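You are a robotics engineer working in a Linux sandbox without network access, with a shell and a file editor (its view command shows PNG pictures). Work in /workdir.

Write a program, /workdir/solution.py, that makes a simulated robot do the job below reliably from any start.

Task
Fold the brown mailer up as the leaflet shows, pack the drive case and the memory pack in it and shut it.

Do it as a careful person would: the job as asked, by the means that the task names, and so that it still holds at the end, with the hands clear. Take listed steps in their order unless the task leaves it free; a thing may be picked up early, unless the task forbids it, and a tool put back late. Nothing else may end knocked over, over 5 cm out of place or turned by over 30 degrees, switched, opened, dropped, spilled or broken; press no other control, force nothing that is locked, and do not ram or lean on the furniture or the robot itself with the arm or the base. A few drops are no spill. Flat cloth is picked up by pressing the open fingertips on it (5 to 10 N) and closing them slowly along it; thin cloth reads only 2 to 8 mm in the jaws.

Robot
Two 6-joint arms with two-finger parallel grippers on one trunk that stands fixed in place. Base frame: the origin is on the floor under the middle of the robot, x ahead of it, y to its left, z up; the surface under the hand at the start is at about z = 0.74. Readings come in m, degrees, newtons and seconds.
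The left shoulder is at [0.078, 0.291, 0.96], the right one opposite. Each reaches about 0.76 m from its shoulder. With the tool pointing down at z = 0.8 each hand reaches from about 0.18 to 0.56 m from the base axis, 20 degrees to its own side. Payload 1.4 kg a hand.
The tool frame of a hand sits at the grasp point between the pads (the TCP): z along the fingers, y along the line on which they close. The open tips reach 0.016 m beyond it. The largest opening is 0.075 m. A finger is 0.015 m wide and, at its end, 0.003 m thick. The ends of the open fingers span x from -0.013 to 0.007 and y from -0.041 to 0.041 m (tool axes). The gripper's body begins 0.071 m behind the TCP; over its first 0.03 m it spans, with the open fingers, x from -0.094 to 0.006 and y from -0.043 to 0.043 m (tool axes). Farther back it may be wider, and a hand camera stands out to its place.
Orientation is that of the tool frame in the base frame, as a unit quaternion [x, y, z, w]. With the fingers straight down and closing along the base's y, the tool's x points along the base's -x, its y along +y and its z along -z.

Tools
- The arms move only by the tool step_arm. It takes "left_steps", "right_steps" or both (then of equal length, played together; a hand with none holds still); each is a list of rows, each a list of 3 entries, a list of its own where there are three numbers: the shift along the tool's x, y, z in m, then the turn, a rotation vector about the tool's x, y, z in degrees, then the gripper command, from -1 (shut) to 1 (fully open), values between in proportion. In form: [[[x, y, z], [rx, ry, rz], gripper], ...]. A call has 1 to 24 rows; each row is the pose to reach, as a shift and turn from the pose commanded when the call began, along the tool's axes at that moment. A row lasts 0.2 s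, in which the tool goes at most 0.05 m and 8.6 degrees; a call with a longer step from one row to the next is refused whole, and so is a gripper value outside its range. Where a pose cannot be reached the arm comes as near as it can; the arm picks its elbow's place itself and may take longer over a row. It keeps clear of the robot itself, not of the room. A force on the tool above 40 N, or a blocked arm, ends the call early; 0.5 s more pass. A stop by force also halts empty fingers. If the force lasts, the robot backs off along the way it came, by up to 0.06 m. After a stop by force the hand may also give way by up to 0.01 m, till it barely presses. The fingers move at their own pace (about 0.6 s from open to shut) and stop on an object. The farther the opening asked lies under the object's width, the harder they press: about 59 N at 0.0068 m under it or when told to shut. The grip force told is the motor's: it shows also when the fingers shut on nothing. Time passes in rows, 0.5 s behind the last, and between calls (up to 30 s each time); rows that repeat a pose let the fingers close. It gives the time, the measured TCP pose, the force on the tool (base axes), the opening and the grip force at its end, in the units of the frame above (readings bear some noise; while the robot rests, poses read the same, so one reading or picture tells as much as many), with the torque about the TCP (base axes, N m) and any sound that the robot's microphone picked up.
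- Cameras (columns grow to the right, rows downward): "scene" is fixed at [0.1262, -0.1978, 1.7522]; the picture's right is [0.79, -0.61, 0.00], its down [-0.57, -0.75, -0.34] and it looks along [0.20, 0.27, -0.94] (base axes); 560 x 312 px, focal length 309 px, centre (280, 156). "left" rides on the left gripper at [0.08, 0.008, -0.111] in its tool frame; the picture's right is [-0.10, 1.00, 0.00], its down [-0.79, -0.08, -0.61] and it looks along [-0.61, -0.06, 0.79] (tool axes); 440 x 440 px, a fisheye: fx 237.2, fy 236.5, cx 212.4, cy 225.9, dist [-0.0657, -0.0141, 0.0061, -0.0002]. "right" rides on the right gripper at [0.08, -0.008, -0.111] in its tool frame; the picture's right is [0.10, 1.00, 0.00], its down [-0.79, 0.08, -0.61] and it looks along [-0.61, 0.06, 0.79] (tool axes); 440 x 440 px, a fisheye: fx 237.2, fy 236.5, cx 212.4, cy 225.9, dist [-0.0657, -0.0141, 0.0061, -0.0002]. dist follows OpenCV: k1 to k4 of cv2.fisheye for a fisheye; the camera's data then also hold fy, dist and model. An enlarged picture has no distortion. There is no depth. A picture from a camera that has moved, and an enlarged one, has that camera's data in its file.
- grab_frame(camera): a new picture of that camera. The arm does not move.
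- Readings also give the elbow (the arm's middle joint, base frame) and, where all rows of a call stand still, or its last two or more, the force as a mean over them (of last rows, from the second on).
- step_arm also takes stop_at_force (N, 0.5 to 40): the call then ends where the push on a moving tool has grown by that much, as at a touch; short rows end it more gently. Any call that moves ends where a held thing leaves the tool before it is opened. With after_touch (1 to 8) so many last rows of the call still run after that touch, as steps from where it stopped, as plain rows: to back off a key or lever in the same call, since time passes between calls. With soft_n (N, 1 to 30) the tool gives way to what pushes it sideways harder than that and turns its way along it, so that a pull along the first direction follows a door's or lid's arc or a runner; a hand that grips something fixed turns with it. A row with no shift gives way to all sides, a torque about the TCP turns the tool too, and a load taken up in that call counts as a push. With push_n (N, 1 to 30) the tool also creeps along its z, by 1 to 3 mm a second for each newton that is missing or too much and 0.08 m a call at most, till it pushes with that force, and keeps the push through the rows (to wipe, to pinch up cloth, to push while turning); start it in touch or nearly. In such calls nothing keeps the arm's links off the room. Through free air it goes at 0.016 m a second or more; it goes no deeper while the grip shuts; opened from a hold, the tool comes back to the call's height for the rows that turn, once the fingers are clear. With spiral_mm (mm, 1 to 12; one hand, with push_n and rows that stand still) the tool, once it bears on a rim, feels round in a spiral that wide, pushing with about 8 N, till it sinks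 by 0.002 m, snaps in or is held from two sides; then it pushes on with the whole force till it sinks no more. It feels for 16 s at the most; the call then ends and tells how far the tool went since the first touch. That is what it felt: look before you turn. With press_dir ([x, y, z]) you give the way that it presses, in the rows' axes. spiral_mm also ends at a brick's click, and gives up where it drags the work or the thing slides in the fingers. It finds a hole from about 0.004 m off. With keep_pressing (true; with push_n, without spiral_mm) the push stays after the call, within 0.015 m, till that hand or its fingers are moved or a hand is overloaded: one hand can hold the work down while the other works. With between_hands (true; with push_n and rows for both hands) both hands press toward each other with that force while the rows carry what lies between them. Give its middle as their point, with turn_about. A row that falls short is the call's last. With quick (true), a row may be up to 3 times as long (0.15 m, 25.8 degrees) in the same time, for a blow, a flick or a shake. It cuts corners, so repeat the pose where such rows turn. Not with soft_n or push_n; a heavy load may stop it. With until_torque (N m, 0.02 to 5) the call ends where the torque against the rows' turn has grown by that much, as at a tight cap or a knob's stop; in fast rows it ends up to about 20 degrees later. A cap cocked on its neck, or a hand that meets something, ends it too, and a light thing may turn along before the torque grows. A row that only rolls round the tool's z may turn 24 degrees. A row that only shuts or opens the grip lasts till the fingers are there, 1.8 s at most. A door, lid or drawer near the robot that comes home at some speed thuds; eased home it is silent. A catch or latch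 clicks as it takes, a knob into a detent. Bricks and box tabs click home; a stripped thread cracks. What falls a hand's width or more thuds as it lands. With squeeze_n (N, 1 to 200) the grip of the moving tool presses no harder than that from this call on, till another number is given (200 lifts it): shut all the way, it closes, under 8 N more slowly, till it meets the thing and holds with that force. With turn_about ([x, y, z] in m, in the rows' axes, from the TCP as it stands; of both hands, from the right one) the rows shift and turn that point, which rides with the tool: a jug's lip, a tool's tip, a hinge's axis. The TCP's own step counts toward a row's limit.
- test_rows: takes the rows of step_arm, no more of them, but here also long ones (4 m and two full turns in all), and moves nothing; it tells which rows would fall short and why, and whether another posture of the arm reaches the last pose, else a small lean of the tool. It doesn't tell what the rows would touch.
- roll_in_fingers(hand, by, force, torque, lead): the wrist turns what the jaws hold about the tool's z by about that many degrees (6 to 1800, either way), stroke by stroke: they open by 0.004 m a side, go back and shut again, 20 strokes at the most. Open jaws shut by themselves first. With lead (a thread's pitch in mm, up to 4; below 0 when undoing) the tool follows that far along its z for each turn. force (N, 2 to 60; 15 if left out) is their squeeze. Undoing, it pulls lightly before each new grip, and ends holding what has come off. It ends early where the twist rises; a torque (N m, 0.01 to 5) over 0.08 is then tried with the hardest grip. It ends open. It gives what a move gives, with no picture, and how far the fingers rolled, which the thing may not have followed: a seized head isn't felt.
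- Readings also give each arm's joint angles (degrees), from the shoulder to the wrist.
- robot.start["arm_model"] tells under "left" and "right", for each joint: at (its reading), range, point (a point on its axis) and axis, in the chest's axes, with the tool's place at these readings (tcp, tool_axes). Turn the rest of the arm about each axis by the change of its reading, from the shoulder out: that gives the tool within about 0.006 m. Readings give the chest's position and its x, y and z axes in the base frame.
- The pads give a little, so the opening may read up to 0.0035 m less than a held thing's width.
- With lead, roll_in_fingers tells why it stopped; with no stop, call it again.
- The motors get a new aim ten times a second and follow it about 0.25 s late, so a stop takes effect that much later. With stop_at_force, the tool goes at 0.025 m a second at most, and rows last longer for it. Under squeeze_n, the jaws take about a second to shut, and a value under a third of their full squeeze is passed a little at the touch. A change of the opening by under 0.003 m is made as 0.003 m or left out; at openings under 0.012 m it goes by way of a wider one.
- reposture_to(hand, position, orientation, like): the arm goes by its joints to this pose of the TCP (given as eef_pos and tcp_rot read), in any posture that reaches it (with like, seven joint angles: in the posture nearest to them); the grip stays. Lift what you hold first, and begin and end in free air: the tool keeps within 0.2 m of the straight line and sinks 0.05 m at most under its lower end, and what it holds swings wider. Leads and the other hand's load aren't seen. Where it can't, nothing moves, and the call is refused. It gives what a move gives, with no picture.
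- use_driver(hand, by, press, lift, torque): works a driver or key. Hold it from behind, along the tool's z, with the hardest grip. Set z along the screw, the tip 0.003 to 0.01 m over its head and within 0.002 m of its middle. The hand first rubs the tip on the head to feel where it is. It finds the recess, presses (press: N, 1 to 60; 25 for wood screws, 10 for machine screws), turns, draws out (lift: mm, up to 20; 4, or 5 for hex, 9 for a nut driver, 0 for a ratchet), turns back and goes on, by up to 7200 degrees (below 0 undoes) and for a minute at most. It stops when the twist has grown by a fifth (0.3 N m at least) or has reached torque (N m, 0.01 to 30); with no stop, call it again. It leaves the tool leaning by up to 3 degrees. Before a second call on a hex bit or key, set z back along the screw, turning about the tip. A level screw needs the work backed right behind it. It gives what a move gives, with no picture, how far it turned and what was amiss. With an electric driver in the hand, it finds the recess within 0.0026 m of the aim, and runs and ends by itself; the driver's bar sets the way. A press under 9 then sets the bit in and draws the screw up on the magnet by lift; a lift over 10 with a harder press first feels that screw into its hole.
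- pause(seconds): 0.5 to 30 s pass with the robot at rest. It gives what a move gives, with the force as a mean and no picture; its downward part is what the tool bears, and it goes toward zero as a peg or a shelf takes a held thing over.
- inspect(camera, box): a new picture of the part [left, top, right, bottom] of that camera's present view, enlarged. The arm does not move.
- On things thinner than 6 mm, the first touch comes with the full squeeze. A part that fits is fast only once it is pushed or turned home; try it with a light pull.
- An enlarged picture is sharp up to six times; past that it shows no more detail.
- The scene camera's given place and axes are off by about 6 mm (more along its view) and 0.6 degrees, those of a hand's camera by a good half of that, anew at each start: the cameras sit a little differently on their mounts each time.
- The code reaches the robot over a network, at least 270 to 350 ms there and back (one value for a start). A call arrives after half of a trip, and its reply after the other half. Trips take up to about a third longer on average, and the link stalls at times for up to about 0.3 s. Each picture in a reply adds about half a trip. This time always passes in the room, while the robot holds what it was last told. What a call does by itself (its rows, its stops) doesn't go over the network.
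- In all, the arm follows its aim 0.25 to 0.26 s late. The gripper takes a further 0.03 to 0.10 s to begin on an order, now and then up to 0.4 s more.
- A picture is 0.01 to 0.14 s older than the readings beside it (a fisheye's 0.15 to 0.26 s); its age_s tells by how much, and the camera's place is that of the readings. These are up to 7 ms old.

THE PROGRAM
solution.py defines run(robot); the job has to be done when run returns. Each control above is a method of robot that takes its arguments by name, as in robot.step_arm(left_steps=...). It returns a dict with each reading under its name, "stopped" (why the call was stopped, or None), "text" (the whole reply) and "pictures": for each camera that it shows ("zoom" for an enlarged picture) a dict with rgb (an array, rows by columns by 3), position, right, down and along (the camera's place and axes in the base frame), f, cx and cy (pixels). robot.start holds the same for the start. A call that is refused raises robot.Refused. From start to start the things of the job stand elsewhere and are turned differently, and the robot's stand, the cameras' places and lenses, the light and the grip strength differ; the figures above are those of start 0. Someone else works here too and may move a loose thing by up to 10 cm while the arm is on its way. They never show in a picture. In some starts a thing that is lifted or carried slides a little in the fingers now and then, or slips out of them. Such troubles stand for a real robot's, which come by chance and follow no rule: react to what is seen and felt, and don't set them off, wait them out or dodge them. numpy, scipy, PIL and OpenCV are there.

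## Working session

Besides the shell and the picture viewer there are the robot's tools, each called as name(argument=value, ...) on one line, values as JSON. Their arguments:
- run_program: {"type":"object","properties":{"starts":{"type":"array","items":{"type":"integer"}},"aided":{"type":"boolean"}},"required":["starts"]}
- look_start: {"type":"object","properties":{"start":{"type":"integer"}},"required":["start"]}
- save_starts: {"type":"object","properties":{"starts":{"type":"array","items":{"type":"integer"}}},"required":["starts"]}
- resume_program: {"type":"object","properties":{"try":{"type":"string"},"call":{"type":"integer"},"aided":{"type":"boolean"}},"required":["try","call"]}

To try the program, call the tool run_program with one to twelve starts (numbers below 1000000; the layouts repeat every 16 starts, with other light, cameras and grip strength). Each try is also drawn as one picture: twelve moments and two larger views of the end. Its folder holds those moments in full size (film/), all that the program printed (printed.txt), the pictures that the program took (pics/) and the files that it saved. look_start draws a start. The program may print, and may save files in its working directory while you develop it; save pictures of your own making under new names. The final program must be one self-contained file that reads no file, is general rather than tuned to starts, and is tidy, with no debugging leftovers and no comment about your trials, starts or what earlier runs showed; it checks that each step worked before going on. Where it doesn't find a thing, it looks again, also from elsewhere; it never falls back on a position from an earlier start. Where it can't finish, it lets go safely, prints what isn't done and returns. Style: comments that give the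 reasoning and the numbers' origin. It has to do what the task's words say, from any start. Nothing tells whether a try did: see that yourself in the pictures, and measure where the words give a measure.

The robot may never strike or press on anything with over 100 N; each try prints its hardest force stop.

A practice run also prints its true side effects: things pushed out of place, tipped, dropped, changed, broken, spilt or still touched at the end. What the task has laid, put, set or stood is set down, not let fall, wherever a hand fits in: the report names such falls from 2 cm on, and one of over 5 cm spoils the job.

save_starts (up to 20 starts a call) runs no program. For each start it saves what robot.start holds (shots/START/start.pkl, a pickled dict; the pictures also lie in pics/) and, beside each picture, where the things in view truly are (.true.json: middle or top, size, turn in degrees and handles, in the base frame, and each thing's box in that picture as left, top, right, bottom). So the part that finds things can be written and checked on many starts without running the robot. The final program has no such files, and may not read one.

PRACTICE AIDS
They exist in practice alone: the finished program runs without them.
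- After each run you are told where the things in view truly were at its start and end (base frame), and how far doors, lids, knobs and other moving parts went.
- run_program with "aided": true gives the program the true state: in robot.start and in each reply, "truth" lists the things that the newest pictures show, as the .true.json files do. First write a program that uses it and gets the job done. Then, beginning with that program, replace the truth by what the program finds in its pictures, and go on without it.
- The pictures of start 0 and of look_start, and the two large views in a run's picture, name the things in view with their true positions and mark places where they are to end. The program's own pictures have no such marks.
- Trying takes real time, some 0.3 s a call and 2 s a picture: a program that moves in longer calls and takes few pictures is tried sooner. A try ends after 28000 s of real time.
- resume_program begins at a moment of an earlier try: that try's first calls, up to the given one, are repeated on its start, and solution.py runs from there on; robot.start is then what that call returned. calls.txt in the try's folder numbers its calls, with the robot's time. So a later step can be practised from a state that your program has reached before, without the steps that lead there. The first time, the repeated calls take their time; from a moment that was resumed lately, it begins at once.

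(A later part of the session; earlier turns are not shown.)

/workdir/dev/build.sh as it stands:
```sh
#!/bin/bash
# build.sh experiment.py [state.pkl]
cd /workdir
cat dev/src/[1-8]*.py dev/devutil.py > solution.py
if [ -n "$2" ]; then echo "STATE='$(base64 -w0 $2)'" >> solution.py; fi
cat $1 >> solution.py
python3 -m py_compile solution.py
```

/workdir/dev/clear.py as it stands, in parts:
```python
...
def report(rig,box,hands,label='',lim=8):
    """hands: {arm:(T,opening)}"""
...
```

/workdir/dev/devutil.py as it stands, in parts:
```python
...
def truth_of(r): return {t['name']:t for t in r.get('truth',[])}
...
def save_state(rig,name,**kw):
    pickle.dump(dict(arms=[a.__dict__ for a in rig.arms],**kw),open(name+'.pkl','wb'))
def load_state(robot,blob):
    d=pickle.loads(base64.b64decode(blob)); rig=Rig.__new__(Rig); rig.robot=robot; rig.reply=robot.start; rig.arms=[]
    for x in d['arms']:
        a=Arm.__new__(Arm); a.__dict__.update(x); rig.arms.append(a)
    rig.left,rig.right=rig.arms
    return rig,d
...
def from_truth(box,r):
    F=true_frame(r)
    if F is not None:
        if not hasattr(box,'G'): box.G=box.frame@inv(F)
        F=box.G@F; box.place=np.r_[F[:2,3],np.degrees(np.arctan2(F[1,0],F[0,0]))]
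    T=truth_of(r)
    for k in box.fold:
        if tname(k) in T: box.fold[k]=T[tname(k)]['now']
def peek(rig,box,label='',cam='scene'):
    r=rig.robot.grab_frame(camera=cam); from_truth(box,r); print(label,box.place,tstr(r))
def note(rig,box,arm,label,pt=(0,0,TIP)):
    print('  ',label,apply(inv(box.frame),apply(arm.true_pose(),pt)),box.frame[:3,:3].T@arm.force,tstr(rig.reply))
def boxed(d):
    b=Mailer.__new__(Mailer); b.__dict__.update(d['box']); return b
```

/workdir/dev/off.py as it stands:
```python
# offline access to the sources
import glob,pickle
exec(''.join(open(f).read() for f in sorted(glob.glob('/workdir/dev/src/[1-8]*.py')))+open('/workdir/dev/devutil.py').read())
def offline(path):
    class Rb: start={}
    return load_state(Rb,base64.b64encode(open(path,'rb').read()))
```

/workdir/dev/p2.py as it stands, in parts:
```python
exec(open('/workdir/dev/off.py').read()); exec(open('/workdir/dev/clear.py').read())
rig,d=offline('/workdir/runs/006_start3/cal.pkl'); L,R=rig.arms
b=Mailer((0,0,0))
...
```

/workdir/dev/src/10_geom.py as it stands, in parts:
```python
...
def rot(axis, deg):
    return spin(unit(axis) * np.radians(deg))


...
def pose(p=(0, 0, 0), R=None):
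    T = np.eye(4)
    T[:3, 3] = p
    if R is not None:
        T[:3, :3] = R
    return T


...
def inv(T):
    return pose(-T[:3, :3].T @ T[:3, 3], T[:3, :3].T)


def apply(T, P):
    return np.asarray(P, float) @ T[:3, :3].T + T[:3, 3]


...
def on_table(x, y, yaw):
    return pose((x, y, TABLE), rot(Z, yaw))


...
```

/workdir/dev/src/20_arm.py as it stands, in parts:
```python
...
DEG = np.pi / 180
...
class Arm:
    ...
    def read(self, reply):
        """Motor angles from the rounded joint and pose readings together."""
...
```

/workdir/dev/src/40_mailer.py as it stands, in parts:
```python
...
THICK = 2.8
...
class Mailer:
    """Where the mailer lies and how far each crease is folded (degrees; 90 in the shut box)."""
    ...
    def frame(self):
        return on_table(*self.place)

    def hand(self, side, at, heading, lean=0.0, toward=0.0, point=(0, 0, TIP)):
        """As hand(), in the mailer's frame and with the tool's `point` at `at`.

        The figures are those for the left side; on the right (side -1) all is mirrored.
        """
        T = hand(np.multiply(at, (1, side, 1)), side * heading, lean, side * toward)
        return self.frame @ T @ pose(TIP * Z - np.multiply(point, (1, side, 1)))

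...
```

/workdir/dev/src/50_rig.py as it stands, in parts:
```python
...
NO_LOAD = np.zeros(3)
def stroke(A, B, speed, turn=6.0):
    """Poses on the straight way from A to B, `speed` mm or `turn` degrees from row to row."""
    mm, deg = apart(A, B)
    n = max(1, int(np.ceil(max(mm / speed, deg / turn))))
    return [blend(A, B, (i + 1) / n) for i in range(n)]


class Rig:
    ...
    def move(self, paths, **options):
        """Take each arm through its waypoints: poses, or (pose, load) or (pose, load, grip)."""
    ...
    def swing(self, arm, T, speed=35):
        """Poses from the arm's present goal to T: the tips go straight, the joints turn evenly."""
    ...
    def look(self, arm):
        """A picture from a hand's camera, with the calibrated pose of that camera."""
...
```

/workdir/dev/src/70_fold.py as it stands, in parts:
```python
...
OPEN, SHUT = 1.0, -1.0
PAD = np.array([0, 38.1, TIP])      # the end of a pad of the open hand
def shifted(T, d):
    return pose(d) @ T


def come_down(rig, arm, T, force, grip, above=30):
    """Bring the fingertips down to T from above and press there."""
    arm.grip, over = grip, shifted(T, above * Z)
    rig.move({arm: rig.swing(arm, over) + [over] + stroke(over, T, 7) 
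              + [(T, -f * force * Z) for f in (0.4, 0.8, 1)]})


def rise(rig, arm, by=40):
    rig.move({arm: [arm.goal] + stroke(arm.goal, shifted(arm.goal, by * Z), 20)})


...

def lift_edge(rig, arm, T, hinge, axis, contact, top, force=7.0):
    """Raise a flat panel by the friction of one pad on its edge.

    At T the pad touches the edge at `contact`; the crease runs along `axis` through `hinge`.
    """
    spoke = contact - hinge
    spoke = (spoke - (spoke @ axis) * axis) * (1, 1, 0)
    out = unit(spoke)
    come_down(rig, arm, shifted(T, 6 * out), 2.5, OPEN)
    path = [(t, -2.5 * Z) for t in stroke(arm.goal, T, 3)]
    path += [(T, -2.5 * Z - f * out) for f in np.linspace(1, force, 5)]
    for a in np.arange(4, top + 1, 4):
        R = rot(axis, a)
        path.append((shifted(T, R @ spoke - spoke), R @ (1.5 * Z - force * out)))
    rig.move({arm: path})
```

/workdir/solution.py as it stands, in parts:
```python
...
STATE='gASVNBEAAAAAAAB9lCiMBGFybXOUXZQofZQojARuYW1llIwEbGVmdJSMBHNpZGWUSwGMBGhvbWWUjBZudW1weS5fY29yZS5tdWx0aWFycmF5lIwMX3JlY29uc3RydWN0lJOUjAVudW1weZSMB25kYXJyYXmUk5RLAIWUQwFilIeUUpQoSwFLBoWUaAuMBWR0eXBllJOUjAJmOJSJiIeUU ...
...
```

resume_program(try="016_start3", call=31, aided=true)

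```text
start 3: the program ran to its end; ended at 94 s after 15 calls; force stops 0; side effects: mailer is still touched; picture: runs/022_start3/film.png
truly, at the start (base frame, m): brown mailer middle [0.383, -0.011, 0.741], turned -83.0 degrees; drive case middle [0.408, 0.301, 0.748], turned -161.0 degrees; brown mailer inside top [0.387, -0.011, 0.743], turned -83.0 degrees; memory pack middle [0.384, -0.375, 0.748], turned -52.0 degrees; brown mailer right inner wall middle [0.408, -0.201, 0.741], turned to 0.0 degrees (shut 90.0, open 0.0); brown mailer right wall top middle [0.404, -0.168, 0.741], turned to 0.0 degrees (shut 90.0, open 0.0); brown mailer right front ear middle [0.316, -0.135, 0.741], turned to -0.0 degrees (shut 90.0, open 0.0); brown mailer right outer wall middle [0.4, -0.134, 0.741], turned to -0.0 degrees (shut 90.0, open 0.0); brown mailer left front ear middle [0.286, 0.091, 0.741], turned to -0.0 degrees (shut 90.0, open 0.0); brown mailer right back ear middle [0.481, -0.113, 0.741], turned to 0.0 degrees (shut 90.0, open 0.0); brown mailer left outer wall middle [0.367, 0.112, 0.741], turned to -0.0 degrees (shut 90.0, open 0.0); brown mailer left wall top middle [0.363, 0.145, 0.741], turned to 0.0 degrees (shut 90.0, open 0.0); brown mailer left inner wall middle [0.358, 0.178, 0.741], turned to 0.0 degrees (shut 90.0, open 0.0); brown mailer front wall middle [0.3, -0.022, 0.741], turned to 0.0 degrees (shut 90.0, open 0.0); brown mailer back wall middle [0.467, 0.0, 0.741], turned to -0.0 degrees (shut 90.0, open 0.0); brown mailer left back ear middle [0.451, 0.112, 0.741], turned to 0.0 degrees (shut 90.0, open 0.0)
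truly, at the end (base frame, m): brown mailer middle [0.385, -0.014, 0.741], turned -104.0 degrees; drive case middle [0.408, 0.301, 0.748], turned -161.0 degrees; brown mailer inside top [0.389, -0.015, 0.743], turned -104.0 degrees; memory pack middle [0.384, -0.375, 0.748], turned -52.0 degrees; brown mailer front wall middle [0.304, 0.005, 0.742], turned to 0.0 degrees (shut 90.0, open 0.0); brown mailer right front ear middle [0.278, -0.105, 0.742], turned to 0.0 degrees (shut 90.0, open 0.0); brown mailer right outer wall middle [0.356, -0.135, 0.742], turned to 0.0 degrees (shut 90.0, open 0.0); brown mailer right wall top middle [0.349, -0.168, 0.742], turned to -0.0 degrees (shut 90.0, open 0.0); brown mailer back wall middle [0.468, -0.034, 0.741], turned to -0.0 degrees (shut 90.0, open 0.0); brown mailer right back ear middle [0.44, -0.144, 0.742], turned to 0.0 degrees (shut 90.0, open 0.0); brown mailer right inner wall middle [0.341, -0.2, 0.742], turned to 0.0 degrees (shut 90.0, open 0.0); brown mailer left front ear middle [0.331, 0.116, 0.742], turned to 0.0 degrees (shut 90.0, open 0.0); brown mailer left outer wall middle [0.414, 0.106, 0.742], turned to 0.0 degrees (shut 90.0, open 0.0); brown mailer right lid wing middle [0.524, -0.155, 0.741], turned to 0.0 degrees (shut 90.0, open 0.0); brown mailer left back ear middle [0.493, 0.077, 0.742], turned to 0.0 degrees (shut 90.0, open 0.0); brown mailer left wall top middle [0.422, 0.139, 0.742], turned to -0.0 degrees (shut 90.0, open 0.0)
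truly, parts that move: brown mailer right inner wall turns from 90 (shut) to 0 (open) degrees: 0 at the start, 0 to 0 on the way, 0 at the end; brown mailer right wall top turns from 90 (shut) to 0 (open) degrees: 0 at the start, 0 to 0 on the way, -0 at the end; brown mailer right front ear turns from 90 (shut) to 0 (open) degrees: -0 at the start, -0 to -0 on the way, 0 at the end; brown mailer right outer wall turns from 90 (shut) to 0 (open) degrees: -0 at the start, -0 to -0 on the way, 0 at the end; brown mailer left front ear turns from 90 (shut) to 0 (open) degrees: -0 at the start, -0 to -0 on the way, 0 at the end; brown mailer right back ear turns from 90 (shut) to 0 (open) degrees: 0 at the start, 0 to 0 on the way, 0 at the end; brown mailer left outer wall turns from 90 (shut) to 0 (open) degrees: -0 at the start, -0 to -0 on the way, 0 at the end; brown mailer left wall top turns from 90 (shut) to 0 (open) degrees: 0 at the start, 0 to 0 on the way, -0 at the end
 11.  83.  86. -35.]
out of reach right 14 [ 528. -134.  759.] [ 21.  88.  11.  83.  86. -35.]
out of reach right 13 [ 526. -133.  759.] [ 21.  88.  11.  83.  86. -35.]
out of reach right 13 [ 526. -133.  759.] [ 22.  88.  12.  84.  86. -35.]
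out of reach right 13 [ 526. -133.  759.] [ 22.  89.  12.  85.  85. -35.]
out of reach right 13 [ 526. -133.  759.] [ 22.  89.  12.  85.  84. -34.]
out of reach right 13 [ 526. -133.  759.] [ 23.  89.  12.  86.  83. -34.]
out of reach right 13 [ 526. -133.  759.] [ 23.  89.  12.  87.  82. -34.]
   at [194.3 -97.4   1.9] [ 3.  -2.3  5.3] [385 -14 741 y-14 t0] 
out of reach right 13 [ 526. -133.  762.] [ 23.  86.  12.  89.  82. -34.]
out of reach right 14 [ 525. -133.  767.] [ 23.  86.  12.  89.  82. -34.]
out of reach right 14 [ 525. -133.  773.] [ 23.  85.  12.  90.  82. -34.]
out of reach right 14 [ 524. -133.  778.] [ 23.  84.  12.  91.  82. -34.]
   7 [170.  -88.9   4.2] [ 1.9  0.9 -1.5] [385 -14 741 y-14 t0] 
out of reach right 14 [ 524. -133.  783.] [ 23.  84.  12.  91.  82. -33.]
out of reach right 14 [ 523. -132.  789.] [ 23.  83.  12.  92.  82. -33.]
out of reach right 14 [ 522. -132.  794.] [ 23.  82.  12.  92.  82. -33.]
   13 [176.9 -79.   29.8] [-1.1 -0.2 -0.8] [385 -14 741 y-14 t0] 
out of reach right 16 [ 520. -132.  799.] [ 23.  82.  12.  92.  82. -33.]
out of reach right 18 [ 519. -131.  804.] [ 23.  81.  12.  92.  82. -33.]
out of reach right 19 [ 517. -131.  809.] [ 24.  81.  12.  92.  82. -33.]
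   19 [172.5 -79.   34.5] [ 2.4  3.1 -0.7] [385 -14 741 y-14 t0] 
out of reach right 21 [ 516. -131.  815.] [ 24.  80.  13.  92.  82. -33.]
out of reach right 25 [ 514. -130.  820.] [ 24.  82.  10.  92.  82. -33.]
out of reach right 34 [ 511. -130.  824.] [ 24.  84.   4.  92.  82. -33.]
   25 [184.8 -63.1  39.7] [ 3.5  2.9 -0.9] [385 -14 741 y-14 t0] 
out of reach right 4 [ 508. -129.  832.] [ 24.  69.  32.  85.  82. -32.]
out of reach right 35 [ 504. -128.  839.] [ 24.  83.   3.  92.  82. -32.]
out of reach right 30 [ 500. -127.  846.] [ 25.  79.   9.  92.  82. -32.]
   34 [182.3 -56.1  73.9] [-1.  -0.6  0.2] [385 -14 741 y-14 t0] 
out of reach right 20 [ 495. -126.  852.] [ 25.  75.  15.  92.  82. -32.]
out of reach right 6 [ 490. -125.  858.] [ 25.  70.  24.  91.  82. -31.]
   43 [149.3 -75.3  87.6] [ 0.7  0.9 -1.4] [385 -14 741 y-14 t0] 
   54 [115.2 -87.4 107.7] [4.5 3.1 0.2] [385 -14 741 y-14 t0] 
   62 [ 99.3 -86.7 118.4] [3.3 2.2 0. ] [385 -14 741 y-14 t0] 
 [375.4 -12.8 -13.3] [385 -14 741 y-14 t0]
```

```bash
cd /workdir
cat > dev/p3.py <<'EOF'
exec(open('/workdir/dev/off.py').read()); exec(open('/workdir/dev/clear.py').read())
rig,d=offline('/workdir/runs/006_start3/cal.pkl'); L,R=rig.arms
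cs=lambda a:(np.cos(a*DEG),np.sin(a*DEG))
for pl in ((325,-20,-15),(420,-20,-15)):
    print(pl); b=Mailer(pl); L.last=L.home;R.last=R.home
    for s,A,B in ((1,L,R),(-1,R,L)):
      for a in (0,60,100):
        c,si=cs(a); b.fold['top',s]=b.fold['inner',s]=a/2
        report(rig,b,{A:(b.hand(s,(0,157.6+62*c,62*si*(1 if a<70 else .7)),0,5,-90,PAD),76),B:(b.hand(-s,(0,10,THICK),-20,20,-80),0)},f'open{a}')
      b.fold['top',s]=b.fold['inner',s]=25; c,si=cs(52)
      report(rig,b,{A:(b.hand(s,(0,157.6+25*c,25*si),0,38,-90),24)},'pinch')
      b.fold['top',s]=b.fold['inner',s]=0
    L.last=L.home;R.last=R.home
    for a,tw in ((4,-70),(40,-80),(80,-90)):
        c,si=cs(a+4); b.fold['back']=a-2; b.fold['lid']=8
        report(rig,b,{R:(b.hand(-1,(54+180*c+6*si,60,180*si-6*c),tw+90,55,tw),0),L:(b.hand(1,(-25,0,THICK),-20,25,-70),0)},f'lid{a}')
    c,si=cs(52); b.fold['top',1]=b.fold['inner',1]=25
    for a,tw in ((45,-100),(90,-105),(140,-105)):
        c,si=cs(a+4); b.fold['back']=a; b.fold['lid']=7
        report(rig,b,{R:(b.hand(-1,(54+130*c+4*si,60,130*si-4*c),tw+90,55,tw),0),L:(b.hand(1,(0,157.6+25*cs(52)[0],25*cs(52)[1]),0,38,-90),0)},f'over{a}')
b=Mailer((400,-20,-15)); b.fold['back']=45;L.last=L.home;R.last=R.home
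for a,ln in ((0,55),(40,50),(90,45),(140,40)):
    c,si=cs(a); b.fold['front']=max(a,20)
    report(rig,b,{L:(b.hand(1,(-54-45*c-5*si,30,45*si-5*c+(8 if a==0 else 0)),45,ln,-45),0),R:(b.hand(-1,(25,-10,THICK),-20,25,-90),0)},f'front{a}')
EOF
python3 dev/p3.py
```

```text
(325, -20, -15)
open0 | L q=[21, 40, 103, 34, 84, 7] tip(innerL:0) fing(innerL:7) | R q=[37, 33, 119, 9, 81, 35] tip(floor:0) fing(floor:7) | hands 91 links 135
open60 | L q=[26, 34, 98, 44, 84, 12] tip(innerL:0) fing(innerL:7) | R q=[37, 33, 119, 9, 81, 35] tip(floor:0) fing(floor:7) | hands 62 links 89
open100 | L q=[32, 37, 96, 43, 84, 18] tip(innerL:0) fing(innerL:0) | R q=[37, 33, 119, 9, 81, 35] tip(floor:0) fing(floor:7) | hands 19 links 57
pinch | L q=[8, 45, 101, 37, 52, -8]
open0 | R q=[16, 22, 136, 18, 86, 32] tip(innerR:0) fing(innerR:7) | L q=[41, 43, 99, 23, 73, 9] tip(floor:0) fing(floor:7) | hands 91 links 122
open60 | R q=[22, 15, 128, 32, 86, 38] tip(innerR:0) fing(innerR:7) | L q=[41, 43, 99, 23, 73, 9] tip(floor:0) fing(floor:7) | hands 62 links 99
open100 | R q=[28, 21, 122, 32, 86, 44] tip(innerR:0) fing(innerR:0) | L q=[41, 43, 99, 23, 73, 9] tip(floor:0) fing(floor:7) | hands 19 links 65
pinch | R q=[-2, 21, 147, 0, 53, 17] base:20
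lid4 | R q=[2, 51, 105, -19, 49, 53] tip(flap:0) fing(lid:4,flap:0) | L q=[44, 36, 114, 8, 73, 13] tip(floor:0) fing(floor:6) | hands 112 links 165
lid40 | R q=[2, 34, 107, 4, 44, 43] tip(flap:0) fing(flap:0) | L q=[44, 36, 114, 8, 73, 13] tip(floor:0) fing(floor:6) | hands 128 links 144
lid80 | R q=[8, 13, 121, 15, 41, 37] tip(flap:1) fing(flap:0) | L q=[44, 36, 114, 8, 73, 13] tip(floor:0) fing(floor:6,lid:6) body(lid:1) | hands 65 links 75
over45 | R q=[4, 42, 96, 27, 36, 17] tip(lid:0) fing(lid:0,flap:3,wingR:0) | L q=[8, 45, 101, 37, 52, -8] tip(innerL:0) fing(innerL:0) | hands 253 links 313
over90 | R q=[10, 24, 116, 24, 36, 18] tip(lid:0) fing(lid:0,wingR:2) | L q=[8, 45, 101, 37, 52, -8] tip(innerL:0) fing(innerL:0) | hands 247 links 295
over140 | R q=[19, 18, 145, -9, 39, 32] tip(lid:0) fing(lid:1,wingR:6) base:27 | L q=[8, 45, 101, 37, 52, -8] tip(innerL:0) fing(innerL:0) | hands 239 links 312
(420, -20, -15)
open0 | L q=[17, 57, 70, 50, 84, 3] tip(innerL:0) fing(innerL:7) | R q=[30, 46, 94, 22, 79, 27] tip(floor:0) fing(floor:7) | hands 91 links 135
open60 | L q=[21, 53, 65, 59, 84, 7] tip(innerL:0) fing(innerL:7) | R q=[30, 46, 94, 22, 79, 27] tip(floor:0) fing(floor:7) | hands 62 links 91
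open100 | L q=[26, 55, 63, 58, 84, 12] tip(innerL:0) fing(innerL:0) | R q=[30, 46, 94, 22, 79, 27] tip(floor:0) fing(floor:7) | hands 19 links 59
pinch | L q=[7, 63, 64, 57, 52, -10]
open0 | R q=[12, 36, 111, 29, 86, 28] tip(innerR:0) fing(innerR:7) | L q=[34, 58, 70, 40, 72, 2] tip(floor:0) fing(floor:7) | hands 91 links 125
open60 | R q=[16, 31, 103, 41, 86, 32] tip(innerR:0) fing(innerR:7) | L q=[34, 58, 70, 40, 72, 2] tip(floor:0) fing(floor:7) | hands 62 links 103
open100 | R q=[21, 37, 97, 42, 86, 37] tip(innerR:0) fing(innerR:0) | L q=[34, 58, 70, 40, 72, 2] tip(floor:0) fing(floor:7) | hands 19 links 67
pinch | R q=[-1, 33, 123, 11, 54, 18]
lid4 | R q=[1, 67, 70, 1, 49, 53] tip(flap:0) fing(lid:4,flap:0) | L q=[35, 48, 89, 23, 70, 4] tip(floor:0) fing(floor:6) | hands 112 links 166
lid40 | R q=[2, 52, 72, 20, 43, 42] tip(flap:0) fing(flap:0) | L q=[35, 48, 89, 23, 70, 4] tip(floor:0) fing(floor:6) | hands 128 links 148
lid80 | R q=[6, 32, 93, 26, 40, 35] tip(flap:1) fing(flap:0) | L q=[35, 48, 89, 23, 70, 4] tip(floor:0) fing(floor:6,lid:6) body(lid:1) | hands 65 links 78
over45 | R q=[3, 63, 55, 48, 36, 15] tip(lid:0) fing(lid:0,flap:3,wingR:0) | L q=[7, 63, 64, 57, 52, -10] tip(innerL:0) fing(innerL:0) | hands 253 links 313
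over90 | R q=[8, 42, 86, 39, 36, 14] tip(lid:0) fing(lid:0,wingR:2) | L q=[7, 63, 64, 57, 52, -10] tip(innerL:0) fing(innerL:0) | hands 247 links 295
over140 | R q=[14, 32, 120, 8, 37, 24] tip(lid:0) fing(lid:1,wingR:6) | L q=[7, 63, 64, 57, 52, -10] tip(innerL:0) fing(innerL:0) | hands 239 links 312
front0 | L q=[28, 45, 153, -72, 64, 72] fing(front:0,feL:0) | R q=[28, 48, 91, 21, 72, 27] tip(floor:0) fing(floor:7,lid:0) body(lid:0) | hands 115 links 178
front40 | L q=[29, 32, 151, -51, 66, 70] tip(front:0) fing(front:0,feL:4) | R q=[28, 48, 91, 21, 72, 27] tip(floor:0) fing(floor:7,lid:0) body(lid:0) | hands 108 links 168
front90 | L q=[28, 26, 140, -30, 68, 68] tip(front:0) fing(front:0,feL:5) | R q=[28, 48, 91, 21, 72, 27] tip(floor:0) fing(floor:7,lid:0) body(lid:0) | hands 75 links 133
front140 | L q=[28, 32, 127, -18, 69, 66] tip(front:0) fing(front:4) | R q=[28, 48, 91, 21, 72, 27] tip(floor:0) fing(floor:7,lid:0) body(lid:0) | hands 45 links 101
```

```bash
cd /workdir && python3 - <<'EOF'
s=open('dev/src/70_fold.py').read()
s=s[:s.index('def lift_edge')]
open('dev/src/70_fold.py','w').write(s.rstrip()+'\n')
EOF
cat > dev/src/75_job.py <<'EOF'


def polar(r, deg):
    return r * np.cos(deg * DEG), r * np.sin(deg * DEG)


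def steps(first, last, most):
    """Even steps of at most `most` from after `first` up to `last`."""
    return np.linspace(first, last, max(1, int(np.ceil(abs(last - first) / most))) + 1)[1:]


class Job:
    RIDGE = 157.6       # middle of the two creases between a side's outer and inner wall

    def __init__(self, rig, box):
        self.rig, self.box = rig, box
        self.arm = {1: rig.left, -1: rig.right}

    def way(self, side, v):
        """A direction given in the mailer's frame for the left side, in the base frame."""
        return self.box.frame[:3, :3] @ np.multiply(v, (1, side, 1))

    def hold_floor(self, side, spot, heading, lean, toward, force):
        come_down(self.rig, self.arm[side], self.box.hand(side, (*spot, THICK), heading, lean, toward),
                  force, SHUT)

    def open_side(self, side, push=7.0, top=90):
        """Bend a flat side's inner wall up by the friction of one pad on its edge."""
        rig, arm, out = self.rig, self.arm[side], self.way(side, Y)

        def at(deg, extra=0.0):
            v, z = polar(62.2 + extra, deg)
            return self.box.hand(side, (0, self.RIDGE + v, z), 0, 5, -90, PAD)

        def load(deg, radial, lift):
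            return self.way(side, rot(X, deg) @ (0, -radial, lift))

        come_down(rig, arm, at(0, 7), 2.5, OPEN)
        path = [(T, -2.5 * Z) for T in stroke(arm.goal, at(0), 3)]
        path += [(at(0), load(0, f, -2.5)) for f in steps(0, push, 1.5)]
        path += [(at(a), load(a, push, min(2, 0.5 + a / 15))) for a in steps(0, top, 5)]
        rig.move({arm: path})
        note(rig,self.box,arm,'top',PAD*(1,side,1))
        # Go back with the card as it springs, so that the pad does not slip off under load.
        back = top - 45
        path = [(at(a), load(a, push, 0)) for a in steps(top, back, 9)]
        path += [(at(back), load(back, f, 0)) for f in steps(push, 0, 2.5)]
        rig.move({arm: path + [at(back, e) for e in (8, 20, 35)]})

    def pinch_side(self, side, depth=32, lean=42):
        """Take a side's bent-up inner wall by its faces."""
        rig, arm, box = self.rig, self.arm[side], self.box
        bent = box.fold["top", side] + box.fold["inner", side]
        v, z = polar(62 - depth, max(bent, 90 - lean))
        T = box.hand(side, (0, self.RIDGE + v, z + 1), 0, lean, -90)
        before = shifted(T, self.way(side, (0, *polar(depth + 15, bent))) + (polar(62 - depth, bent)[1] - z) * Z)
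        arm.grip = grip_for(26)
        rig.move({arm: rig.swing(arm, before) + stroke(before, T, 10) + [(T, NO_LOAD, SHUT)] * 5})


def grip_for(opening):
    return opening / 37.5 - 1
EOF
cat > dev/e12.py <<'EOF'
def run(robot):
    rig,d=load_state(robot,STATE); L,R=rig.arms; box=boxed(d); J=Job(rig,box)
    from_truth(box,rig.reply)
    J.hold_floor(-1,(0,15),-20,20,-80,20); note(rig,box,R,'hold')
    from_truth(box,rig.reply)
    J.open_side(1); peek(rig,box,'opened'); rig.look(L)
    J.pinch_side(1); note(rig,box,L,'pinch'); print(L.opening); rig.look(L)
    rise(rig,R,60)
    M=box.frame; c=apply(M,(-48,-220,0)); T0=L.goal
    def tilt(f):
        Rr=M[:3,:3]@rot(-Y,8*f)@rot(X,8*f)@M[:3,:3].T
        return pose(c-Rr@c,Rr)@T0
    rig.move({L:[tilt(f) for f in steps(0,1,.2)]})
    peek(rig,box,'tilted'); print({k:(v['centre'],v.get('now')) for k,v in truth_of(robot.grab_frame(camera='right')).items()})
    save_state(rig,'s',box=box.__dict__,T0=T0)
EOF
dev/build.sh dev/e12.py runs/016_start3/s0.pkl
```

```text
(no output)
```

resume_program(try="016_start3", call=31, aided=true)

```text
start 3: the program crashed; ended at 94 s after 13 calls; force stops 0; side effects: mailer left inner is still touched; picture: runs/023_start3/film.png
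truly, at the start (base frame, m): brown mailer middle [0.383, -0.011, 0.741], turned -83.0 degrees; drive case middle [0.408, 0.301, 0.748], turned -161.0 degrees; brown mailer inside top [0.387, -0.011, 0.743], turned -83.0 degrees; memory pack middle [0.384, -0.375, 0.748], turned -52.0 degrees; brown mailer right inner wall middle [0.408, -0.201, 0.741], turned to 0.0 degrees (shut 90.0, open 0.0); brown mailer right wall top middle [0.404, -0.168, 0.741], turned to 0.0 degrees (shut 90.0, open 0.0); brown mailer right front ear middle [0.316, -0.135, 0.741], turned to -0.0 degrees (shut 90.0, open 0.0); brown mailer right outer wall middle [0.4, -0.134, 0.741], turned to -0.0 degrees (shut 90.0, open 0.0); brown mailer left front ear middle [0.286, 0.091, 0.741], turned to -0.0 degrees (shut 90.0, open 0.0); brown mailer right back ear middle [0.481, -0.113, 0.741], turned to 0.0 degrees (shut 90.0, open 0.0); brown mailer left outer wall middle [0.367, 0.112, 0.741], turned to -0.0 degrees (shut 90.0, open 0.0); brown mailer left wall top middle [0.363, 0.145, 0.741], turned to 0.0 degrees (shut 90.0, open 0.0); brown mailer left inner wall middle [0.358, 0.178, 0.741], turned to 0.0 degrees (shut 90.0, open 0.0); brown mailer front wall middle [0.3, -0.022, 0.741], turned to 0.0 degrees (shut 90.0, open 0.0); brown mailer back wall middle [0.467, 0.0, 0.741], turned to -0.0 degrees (shut 90.0, open 0.0); brown mailer left back ear middle [0.451, 0.112, 0.741], turned to 0.0 degrees (shut 90.0, open 0.0)
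truly, at the end (base frame, m): brown mailer middle [0.38, -0.015, 0.774], turned -102.0 degrees; drive case middle [0.408, 0.301, 0.748], turned -161.0 degrees; brown mailer inside top [0.383, -0.016, 0.776], turned -102.0 degrees; memory pack middle [0.384, -0.375, 0.748], turned -52.0 degrees; brown mailer left inner wall middle [0.413, 0.158, 0.826], turned to 36.2 degrees (shut 90.0, open 0.0); brown mailer left wall top middle [0.412, 0.137, 0.801], turned to 8.4 degrees (shut 90.0, open 0.0); brown mailer left outer wall middle [0.405, 0.105, 0.794], turned to 2.5 degrees (shut 90.0, open 0.0); brown mailer back wall middle [0.462, -0.034, 0.784], turned to -0.1 degrees (shut 90.0, open 0.0); brown mailer front wall middle [0.298, 0.004, 0.763], turned to 0.0 degrees (shut 90.0, open 0.0); brown mailer left front ear middle [0.323, 0.114, 0.78], turned to 0.0 degrees (shut 90.0, open 0.0); brown mailer left back ear middle [0.484, 0.076, 0.801], turned to 0.0 degrees (shut 90.0, open 0.0); brown mailer right outer wall middle [0.354, -0.135, 0.757], turned to 2.4 degrees (shut 90.0, open 0.0); brown mailer right back ear middle [0.436, -0.144, 0.767], turned to 0.0 degrees (shut 90.0, open 0.0); brown mailer right front ear middle [0.276, -0.106, 0.747], turned to 0.8 degrees (shut 90.0, open 0.0); brown mailer right wall top middle [0.347, -0.168, 0.753], turned to 0.8 degrees (shut 90.0, open 0.0); brown mailer lid middle [0.542, -0.053, 0.795], turned to 0.0 degrees (shut 90.0, open 0.0)
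truly, parts that move: brown mailer right inner wall turns from 90 (shut) to 0 (open) degrees: 0 at the start, 0 to 0 on the way, 0 at the end; brown mailer right wall top turns from 90 (shut) to 0 (open) degrees: 0 at the start, 0 to 0.8 on the way, 0.8 at the end; brown mailer right front ear turns from 90 (shut) to 0 (open) degrees: -0 at the start, -0 to 0.8 on the way, 0.8 at the end; brown mailer right outer wall turns from 90 (shut) to 0 (open) degrees: -0 at the start, -0 to 2.4 on the way, 2.4 at the end; brown mailer left front ear turns from 90 (shut) to 0 (open) degrees: -0 at the start, -0 to -0 on the way, 0 at the end; brown mailer right back ear turns from 90 (shut) to 0 (open) degrees: 0 at the start, 0 to 0 on the way, 0 at the end; brown mailer left outer wall turns from 90 (shut) to 0 (open) degrees: -0 at the start, -0 to 2.5 on the way, 2.5 at the end; brown mailer left wall top turns from 90 (shut) to 0 (open) degrees: 0 at the start, 0 to 16.5 on the way, 8.4 at the end
   hold [ -5.1 -19.5  -0.8] [ 0.4 -0.5 20.1] [385 -14 741 y-14 t0] 
   top [ -1.  167.9  58.7] [-2.5  3.4  4.8] [385 -14 741 y-14 t0] topL=15 innerL=66
opened [375.2 -12.4 -13.6] [385 -14 741 y-14 t0] topL=6 innerL=31
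   pinch [ -1.4 176.6  23.4] [-0.6 -1.   0.4] [385 -14 741 y-14 t0] outerL=2 topL=9 innerL=37
2.1
tilted [369.8 -13.5 -12.1] [380 -15 774 y-12 t11] outerL=2 topL=8 innerL=36 outerR=2
Traceback (most recent call last):
  File "solution.py", line 847, in run
    peek(rig,box,'tilted'); print({k:(v['centre'],v.get('now')) for k,v in truth_of(robot.grab_frame(camera='right')).items()})
                                      ~^^^^^^^^^^
KeyError: 'centre'
```

```bash
cd /workdir && python3 - <<'EOF'
s=open('dev/src/75_job.py').read()
s=s.replace("RIDGE = 157.6       # middle of the two creases between a side's outer and inner wall","RIDGE = 160.0       # where a side's inner wall bends away from the outer one")
s=s.replace("polar(62.2 + extra, deg)","polar(59.8 + extra, deg)")
s=s.replace('''

def grip_for''','''
    def tilt(self, side, sideways, forward):
        """Poses of the pinching hand that tip the mailer up about its opposite side's corner."""
        M = self.box.frame
        corner, T = apply(M, (-48, -220 * side, 0)), self.arm[side].goal
        turns = [M[:3, :3] @ rot(-Y, forward * f) @ rot(side * X, sideways * f) @ M[:3, :3].T
                 for f in np.linspace(0, 1, 6)]
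        return [pose(corner - R @ corner, R) @ T for R in turns]

    def let_go(self, side, by=45):
        arm = self.arm[side]
        arm.grip = grip_for(24)
        self.rig.move({arm: [arm.goal] * 3 + stroke(arm.goal, arm.goal @ pose(-by * Z), 15)})

    def lid_finger(self, deg, r, toward, behind=6):
        """The right hand's shut fingers behind the lid, which stands at `deg` to the floor."""
        u, z = polar(r, deg)
        du, dz = polar(behind, deg - 90)
        return self.box.hand(-1, (54 + u + du, 60, max(z + dz, 7)), toward + 90, 55, toward)

    def raise_back(self, top=80):
        rig, box, left, right = self.rig, self.box, self.rig.left, self.rig.right
        tilts = self.tilt(1, 7, 7)
        under = self.lid_finger(0, 181, -70)
        beside = shifted(under, self.way(-1, (0, 25, 8)))
        right.grip = SHUT
        rig.move({left: tilts, right: rig.swing(right, shifted(beside, 70 * Z))})
        rig.move({right: stroke(right.goal, beside, 20) + stroke(beside, under, 8)})
        rig.move({left: tilts[::-1]})
        peek(rig,box,'lowered')
        self.let_go(1)
        rise(rig, left, 50)
        peek(rig,box,'let go')
        self.hold_floor(1, (-25, 0), -90, 25, -70, 16)
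        note(rig,box,left,'hold')
        for aa in (steps(4,20,4),steps(20,40,4),steps(40,60,4),steps(60,top,4)):
          rig.move({right: [(self.lid_finger(a, 181, -70 - a / 4), self.way(1, rot(-Y, a) @ (0, 0, 1.5)))
                          for a in aa]})
          note(rig,box,right,aa[-1])
        rig.move({right: [self.lid_finger(a, 181, -70 - a / 4) for a in steps(top, top - 48, 6)]})
        rig.move({right: stroke(right.goal, shifted(right.goal, self.way(-1, (25, 60, 0))), 15)})


def grip_for''')
open('dev/src/75_job.py','w').write(s)
EOF
cat > dev/e12.py <<'EOF'
def run(robot):
    rig,d=load_state(robot,STATE); L,R=rig.arms; box=boxed(d); J=Job(rig,box)
    from_truth(box,rig.reply)
    J.hold_floor(-1,(0,15),-20,20,-80,20)
    from_truth(box,rig.reply)
    J.open_side(1); peek(rig,box,'opened')
    J.pinch_side(1)
    rise(rig,R,60)
    J.raise_back()
    peek(rig,box,'raised')
    save_state(rig,'s',box=box.__dict__)
EOF
dev/build.sh dev/e12.py runs/016_start3/s0.pkl
```

```text
(no output)
```

resume_program(try="016_start3", call=31, aided=true)

```text
start 3: the program ran to its end; ended at 120 s after 23 calls; force stops 0; side effects: mailer is still touched; picture: runs/024_start3/film.png
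truly, at the start (base frame, m): brown mailer middle [0.383, -0.011, 0.741], turned -83.0 degrees; drive case middle [0.408, 0.301, 0.748], turned -161.0 degrees; brown mailer inside top [0.387, -0.011, 0.743], turned -83.0 degrees; memory pack middle [0.384, -0.375, 0.748], turned -52.0 degrees; brown mailer right inner wall middle [0.408, -0.201, 0.741], turned to 0.0 degrees (shut 90.0, open 0.0); brown mailer right wall top middle [0.404, -0.168, 0.741], turned to 0.0 degrees (shut 90.0, open 0.0); brown mailer right front ear middle [0.316, -0.135, 0.741], turned to -0.0 degrees (shut 90.0, open 0.0); brown mailer right outer wall middle [0.4, -0.134, 0.741], turned to -0.0 degrees (shut 90.0, open 0.0); brown mailer left front ear middle [0.286, 0.091, 0.741], turned to -0.0 degrees (shut 90.0, open 0.0); brown mailer right back ear middle [0.481, -0.113, 0.741], turned to 0.0 degrees (shut 90.0, open 0.0); brown mailer left outer wall middle [0.367, 0.112, 0.741], turned to -0.0 degrees (shut 90.0, open 0.0); brown mailer left wall top middle [0.363, 0.145, 0.741], turned to 0.0 degrees (shut 90.0, open 0.0); brown mailer left inner wall middle [0.358, 0.178, 0.741], turned to 0.0 degrees (shut 90.0, open 0.0); brown mailer front wall middle [0.3, -0.022, 0.741], turned to 0.0 degrees (shut 90.0, open 0.0); brown mailer back wall middle [0.467, 0.0, 0.741], turned to -0.0 degrees (shut 90.0, open 0.0); brown mailer left back ear middle [0.451, 0.112, 0.741], turned to 0.0 degrees (shut 90.0, open 0.0)
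truly, at the end (base frame, m): brown mailer middle [0.387, -0.013, 0.741], turned -100.0 degrees; drive case middle [0.408, 0.301, 0.748], turned -161.0 degrees; brown mailer inside top [0.391, -0.013, 0.743], turned -100.0 degrees; memory pack middle [0.384, -0.375, 0.748], turned -52.0 degrees; brown mailer front wall middle [0.304, 0.002, 0.742], turned to 1.2 degrees (shut 90.0, open 0.0); brown mailer right lid wing middle [0.516, -0.142, 0.802], turned to 0.0 degrees (shut 90.0, open 0.0); brown mailer back wall middle [0.465, -0.027, 0.758], turned to 31.6 degrees (shut 90.0, open 0.0); brown mailer left outer wall middle [0.409, 0.109, 0.742], turned to 0.6 degrees (shut 90.0, open 0.0); brown mailer left front ear middle [0.325, 0.114, 0.743], turned to 1.3 degrees (shut 90.0, open 0.0); brown mailer right front ear middle [0.285, -0.11, 0.743], turned to 1.1 degrees (shut 90.0, open 0.0); brown mailer right outer wall middle [0.364, -0.135, 0.742], turned to 0.0 degrees (shut 90.0, open 0.0); brown mailer tuck flap middle [0.6, -0.052, 0.844], turned to 0.0 degrees (shut 90.0, open 0.0); brown mailer left back ear middle [0.484, 0.085, 0.757], turned to 1.2 degrees (shut 90.0, open 0.0); brown mailer left wall top middle [0.415, 0.143, 0.742], turned to 5.1 degrees (shut 90.0, open 0.0); brown mailer right back ear middle [0.444, -0.139, 0.757], turned to 0.0 degrees (shut 90.0, open 0.0); brown mailer right wall top middle [0.358, -0.168, 0.742], turned to 0.3 degrees (shut 90.0, open 0.0)
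truly, parts that move: brown mailer right inner wall turns from 90 (shut) to 0 (open) degrees: 0 at the start, 0 to 0 on the way, 0 at the end; brown mailer right wall top turns from 90 (shut) to 0 (open) degrees: 0 at the start, 0 to 0.3 on the way, 0.3 at the end; brown mailer right front ear turns from 90 (shut) to 0 (open) degrees: -0 at the start, -0 to 1.1 on the way, 1.1 at the end; brown mailer right outer wall turns from 90 (shut) to 0 (open) degrees: -0 at the start, -0 to 0.1 on the way, 0 at the end; brown mailer left front ear turns from 90 (shut) to 0 (open) degrees: -0 at the start, -0 to 2.1 on the way, 1.3 at the end; brown mailer right back ear turns from 90 (shut) to 0 (open) degrees: 0 at the start, 0 to 0 on the way, 0 at the end; brown mailer left outer wall turns from 90 (shut) to 0 (open) degrees: -0 at the start, -0 to 3.9 on the way, 0.6 at the end; brown mailer left wall top turns from 90 (shut) to 0 (open) degrees: 0 at the start, 0 to 14.9 on the way, 5.1 at the end
   top [ -0.8 174.7  57.1] [-2.6  4.1  5. ] [385 -14 741 y-14 t0] topL=14 innerL=61
opened [375.2 -12.4 -13.6] [385 -14 741 y-14 t0] topL=5 innerL=28
lowered [375.4 -16.5 -13.8] [385 -18 755 y-14 t6] back=3 lid=2 feL=2 beL=2 outerL=4 topL=8 innerL=43
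let go [375.2 -13.3 -11.9] [385 -15 745 y-12 t2] back=2 lid=2 feL=1 beL=1 topL=5 innerL=29
   hold [-27.3   3.    0.5] [-0.2 -0.8 16.9] [385 -14 741 y-12 t0] front=1 back=5 lid=3 feL=1 beL=1 topL=5 feR=1
   20.0 [225.7 -64.1  48.3] [ 2.1 -0.1 -1.4] [386 -13 741 y-11 t0] front=1 back=14 lid=9 feL=1 beL=1 topL=5 feR=1
   40.0 [196.8 -66.7 101.7] [ 5.6  0.2 -3.2] [386 -13 741 y-11 t0] front=1 back=32 lid=11 feL=1 beL=1 topL=5 feR=1
   60.0 [149.4 -64.9 146.3] [ 4.8 -0.  -2.2] [387 -13 741 y-10 t0] front=1 back=54 lid=11 feL=1 beL=1 topL=5 feR=1
   80.0 [ 89.9 -63.8 169.5] [ 3.7 -0.5 -0.5] [387 -13 741 y-10 t0] front=1 back=75 lid=10 feL=1 beL=1 topL=5 feR=1
raised [376.8 -11.  -10. ] [387 -13 741 y-10 t0] front=1 back=32 feL=1 beL=1 topL=5 feR=1
```

```bash
cd /workdir && tail -2 runs/024_start3/calls.txt && python3 - <<'EOF'
s=open('dev/src/75_job.py').read()
s=s.replace('''

def grip_for''','''
    def front_finger(self, deg):
        """The left hand's shut fingers against the outside of the front wall."""
        u, z = polar(45, deg)
        du, dz = polar(5, deg - 90)
        return self.box.hand(1, (-54 - u - du, 30, max(z + dz, 5)), 45, 55 - deg / 9, -45)

    def raise_front(self):
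        rig, box, left, right = self.rig, self.box, self.rig.left, self.rig.right
        tilts = self.tilt(-1, 11, 0)
        under = self.front_finger(0)
        beside = shifted(under, self.way(1, (-35, 10, 8)))
        left.grip = SHUT
        rig.move({right: tilts, left: rig.swing(left, shifted(beside, 60 * Z))})
        rig.move({left: stroke(left.goal, beside, 20) + stroke(beside, under, 8)})
        rig.move({right: tilts[::-1]})
        peek(rig,box,'lowered')
        self.let_go(-1)
        rise(rig, right, 50)
        peek(rig,box,'let go')
        self.hold_floor(-1, (25, -15), -90, 25, -90, 22)
        note(rig,box,right,'hold'); note(rig,box,left,'finger')

    def push_front(self, first, top):
        rig, box, left = self.rig, self.box, self.rig.left
        rig.move({left: [(self.front_finger(a), self.way(1, rot(Y, a) @ (0, 0, 5))) for a in steps(first, top, 7)]})
        note(rig,box,left,top)

    def leave_front(self, top):
        rig, left = self.rig, self.rig.left
        rig.move({left: [self.front_finger(a) for a in steps(top, top - 70, 10)]})


def grip_for''')
open('dev/src/75_job.py','w').write(s)
EOF
cat > dev/e13.py <<'EOF'
def run(robot):
    rig,d=load_state(robot,STATE); L,R=rig.arms; box=boxed(d); J=Job(rig,box)
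    rise(rig,R,60)
    J.open_side(-1); peek(rig,box,'opened')
    J.pinch_side(-1); print(R.opening)
    rise(rig,L,60)
    goal=np.array([400,-15,-15.]); A=box.frame; T0=R.goal
    rig.move({R:[on_table(*(box.place+(goal-box.place)*f))@inv(A)@T0 for f in steps(0,1,.15)]}); box.place=goal
    peek(rig,box,'shifted')
    J.raise_front()
    a=0
    for b in (20,40,70,100,120,135):
        J.push_front(a,b); a=b
    rig.look(L)
    J.leave_front(a)
    peek(rig,box,'front')
    save_state(rig,'s',box=box.__dict__)
EOF
dev/build.sh dev/e13.py runs/024_start3/s.pkl
```

```text
53 119.2 s step_arm
54 119.6 s grab_frame
```

resume_program(try="024_start3", call=54, aided=true)

```text
start 3: the program ran to its end; ended at 179 s after 27 calls; force stops 0; side effects: mailer is still touched; picture: runs/025_start3/film.png
truly, at the start (base frame, m): brown mailer middle [0.383, -0.011, 0.741], turned -83.0 degrees; drive case middle [0.408, 0.301, 0.748], turned -161.0 degrees; brown mailer inside top [0.387, -0.011, 0.743], turned -83.0 degrees; memory pack middle [0.384, -0.375, 0.748], turned -52.0 degrees; brown mailer right inner wall middle [0.408, -0.201, 0.741], turned to 0.0 degrees (shut 90.0, open 0.0); brown mailer right wall top middle [0.404, -0.168, 0.741], turned to 0.0 degrees (shut 90.0, open 0.0); brown mailer right front ear middle [0.316, -0.135, 0.741], turned to -0.0 degrees (shut 90.0, open 0.0); brown mailer right outer wall middle [0.4, -0.134, 0.741], turned to -0.0 degrees (shut 90.0, open 0.0); brown mailer left front ear middle [0.286, 0.091, 0.741], turned to -0.0 degrees (shut 90.0, open 0.0); brown mailer right back ear middle [0.481, -0.113, 0.741], turned to 0.0 degrees (shut 90.0, open 0.0); brown mailer left outer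 wall middle [0.367, 0.112, 0.741], turned to -0.0 degrees (shut 90.0, open 0.0); brown mailer left wall top middle [0.363, 0.145, 0.741], turned to 0.0 degrees (shut 90.0, open 0.0); brown mailer left inner wall middle [0.358, 0.178, 0.741], turned to 0.0 degrees (shut 90.0, open 0.0); brown mailer front wall middle [0.3, -0.022, 0.741], turned to 0.0 degrees (shut 90.0, open 0.0); brown mailer back wall middle [0.467, 0.0, 0.741], turned to -0.0 degrees (shut 90.0, open 0.0); brown mailer left back ear middle [0.451, 0.112, 0.741], turned to 0.0 degrees (shut 90.0, open 0.0)
truly, at the end (base frame, m): brown mailer middle [0.409, -0.02, 0.741], turned -106.0 degrees; drive case middle [0.408, 0.301, 0.748], turned -161.0 degrees; brown mailer inside top [0.413, -0.021, 0.743], turned -106.0 degrees; memory pack middle [0.384, -0.375, 0.748], turned -52.0 degrees; brown mailer back wall middle [0.487, -0.042, 0.757], turned to 31.0 degrees (shut 90.0, open 0.0); brown mailer front wall middle [0.328, 0.002, 0.742], turned to 1.2 degrees (shut 90.0, open 0.0); brown mailer left outer wall middle [0.443, 0.099, 0.742], turned to 0.7 degrees (shut 90.0, open 0.0); brown mailer left back ear middle [0.516, 0.068, 0.757], turned to 1.2 degrees (shut 90.0, open 0.0); brown mailer left front ear middle [0.36, 0.112, 0.743], turned to 1.3 degrees (shut 90.0, open 0.0); brown mailer right back ear middle [0.455, -0.151, 0.757], turned to 0.0 degrees (shut 90.0, open 0.0); brown mailer right outer wall middle [0.376, -0.14, 0.742], turned to 0.8 degrees (shut 90.0, open 0.0); brown mailer lid middle [0.555, -0.061, 0.801], turned to 0.7 degrees (shut 90.0, open 0.0); brown mailer left wall top middle [0.452, 0.132, 0.743], turned to 5.0 degrees (shut 90.0, open 0.0); brown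 mailer right front ear middle [0.299, -0.108, 0.743], turned to 1.0 degrees (shut 90.0, open 0.0); brown mailer right wall top middle [0.367, -0.172, 0.743], turned to 6.6 degrees (shut 90.0, open 0.0); brown mailer left lid wing middle [0.583, 0.04, 0.801], turned to 0.0 degrees (shut 90.0, open 0.0)
truly, parts that move: brown mailer right inner wall turns from 90 (shut) to 0 (open) degrees: 0 at the start, 0 to 60.3 on the way, 28.7 at the end; brown mailer right wall top turns from 90 (shut) to 0 (open) degrees: 0 at the start, 0 to 18.8 on the way, 6.6 at the end; brown mailer right front ear turns from 90 (shut) to 0 (open) degrees: -0 at the start, -0 to 1.1 on the way, 1 at the end; brown mailer right outer wall turns from 90 (shut) to 0 (open) degrees: -0 at the start, -0 to 6.3 on the way, 0.8 at the end; brown mailer left front ear turns from 90 (shut) to 0 (open) degrees: -0 at the start, -0 to 2.1 on the way, 1.3 at the end; brown mailer right back ear turns from 90 (shut) to 0 (open) degrees: 0 at the start, 0 to 0 on the way, 0 at the end; brown mailer left outer wall turns from 90 (shut) to 0 (open) degrees: -0 at the start, -0 to 3.9 on the way, 0.7 at the end; brown mailer left wall top turns from 90 (shut) to 0 (open) degrees: 0 at the start, 0 to 14.9 on the way, 5 at the end
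   top [  -1.6 -165.9   47.9] [-1.1 -2.6  0.7] [387 -12 741 y-10 t0] front=1 back=32 feL=1 beL=1 topL=5 feR=1 outerR=6 topR=18 innerR=60
opened [376.8 -10.8 -10. ] [387 -12 741 y-10 t0] front=1 back=32 feL=1 beL=1 topL=5 feR=1 topR=6 innerR=29
2.1
shifted [396.2 -15.6 -14.9] [406 -17 742 y-15 t0] front=1 back=31 feL=1 beL=1 topL=5 feR=1 outerR=2 topR=9 innerR=37
lowered [399.  -18.6 -15.5] [409 -20 742 y-16 t0] front=1 back=31 feL=1 topL=5 innerL=28 feR=1 outerR=2 topR=9 innerR=37
let go [399.  -18.6 -15.5] [409 -20 741 y-16 t0] front=1 back=31 feL=1 topL=5 innerL=28 feR=1 topR=7 innerR=29
   hold [17.6  7.8 -2.1] [-0.9 -0.7 23.4] [409 -20 741 y-16 t0] front=1 back=31 feL=1 beL=1 topL=5 feR=1 topR=7
   finger [-139.8   41.1   60.1] [-0.2  0.8  0.4] [409 -20 741 y-16 t0] front=1 back=31 feL=1 beL=1 topL=5 feR=1 topR=7
   20 [-112.2   32.4   97.9] [-0.7  0.6 -2.9] [409 -20 741 y-16 t0] front=1 back=31 feL=1 beL=1 topL=5 feR=1 topR=7
   40 [-97.8  34.1 115.4] [-0.3 -0.5 -1.2] [409 -20 741 y-16 t0] front=1 back=31 feL=1 beL=1 topL=5 feR=1 topR=7
   70 [-76.6  40.4 125.3] [-0.7 -0.5 -1.4] [409 -20 741 y-16 t0] front=1 back=31 feL=1 beL=1 topL=5 feR=1 topR=7
   100 [-60.3  47.2 115.1] [-3.   0.8  0.7] [409 -20 741 y-16 t0] front=1 back=31 feL=1 beL=1 topL=5 feR=1 topR=7
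   120 [-55.   49.9 100.1] [-2.2  1.2  0.8] [409 -20 741 y-16 t0] front=1 back=31 feL=1 beL=1 topL=5 feR=1 topR=7
   135 [-54.3  52.1  85.6] [-1.3  0.3  0. ] [409 -20 741 y-16 t0] front=1 back=31 feL=1 beL=1 topL=5 innerL=28 feR=1 topR=7
front [399.  -18.6 -15.5] [409 -20 741 y-16 t0] front=1 back=31 feL=1 beL=1 topL=5 feR=1 topR=7
```

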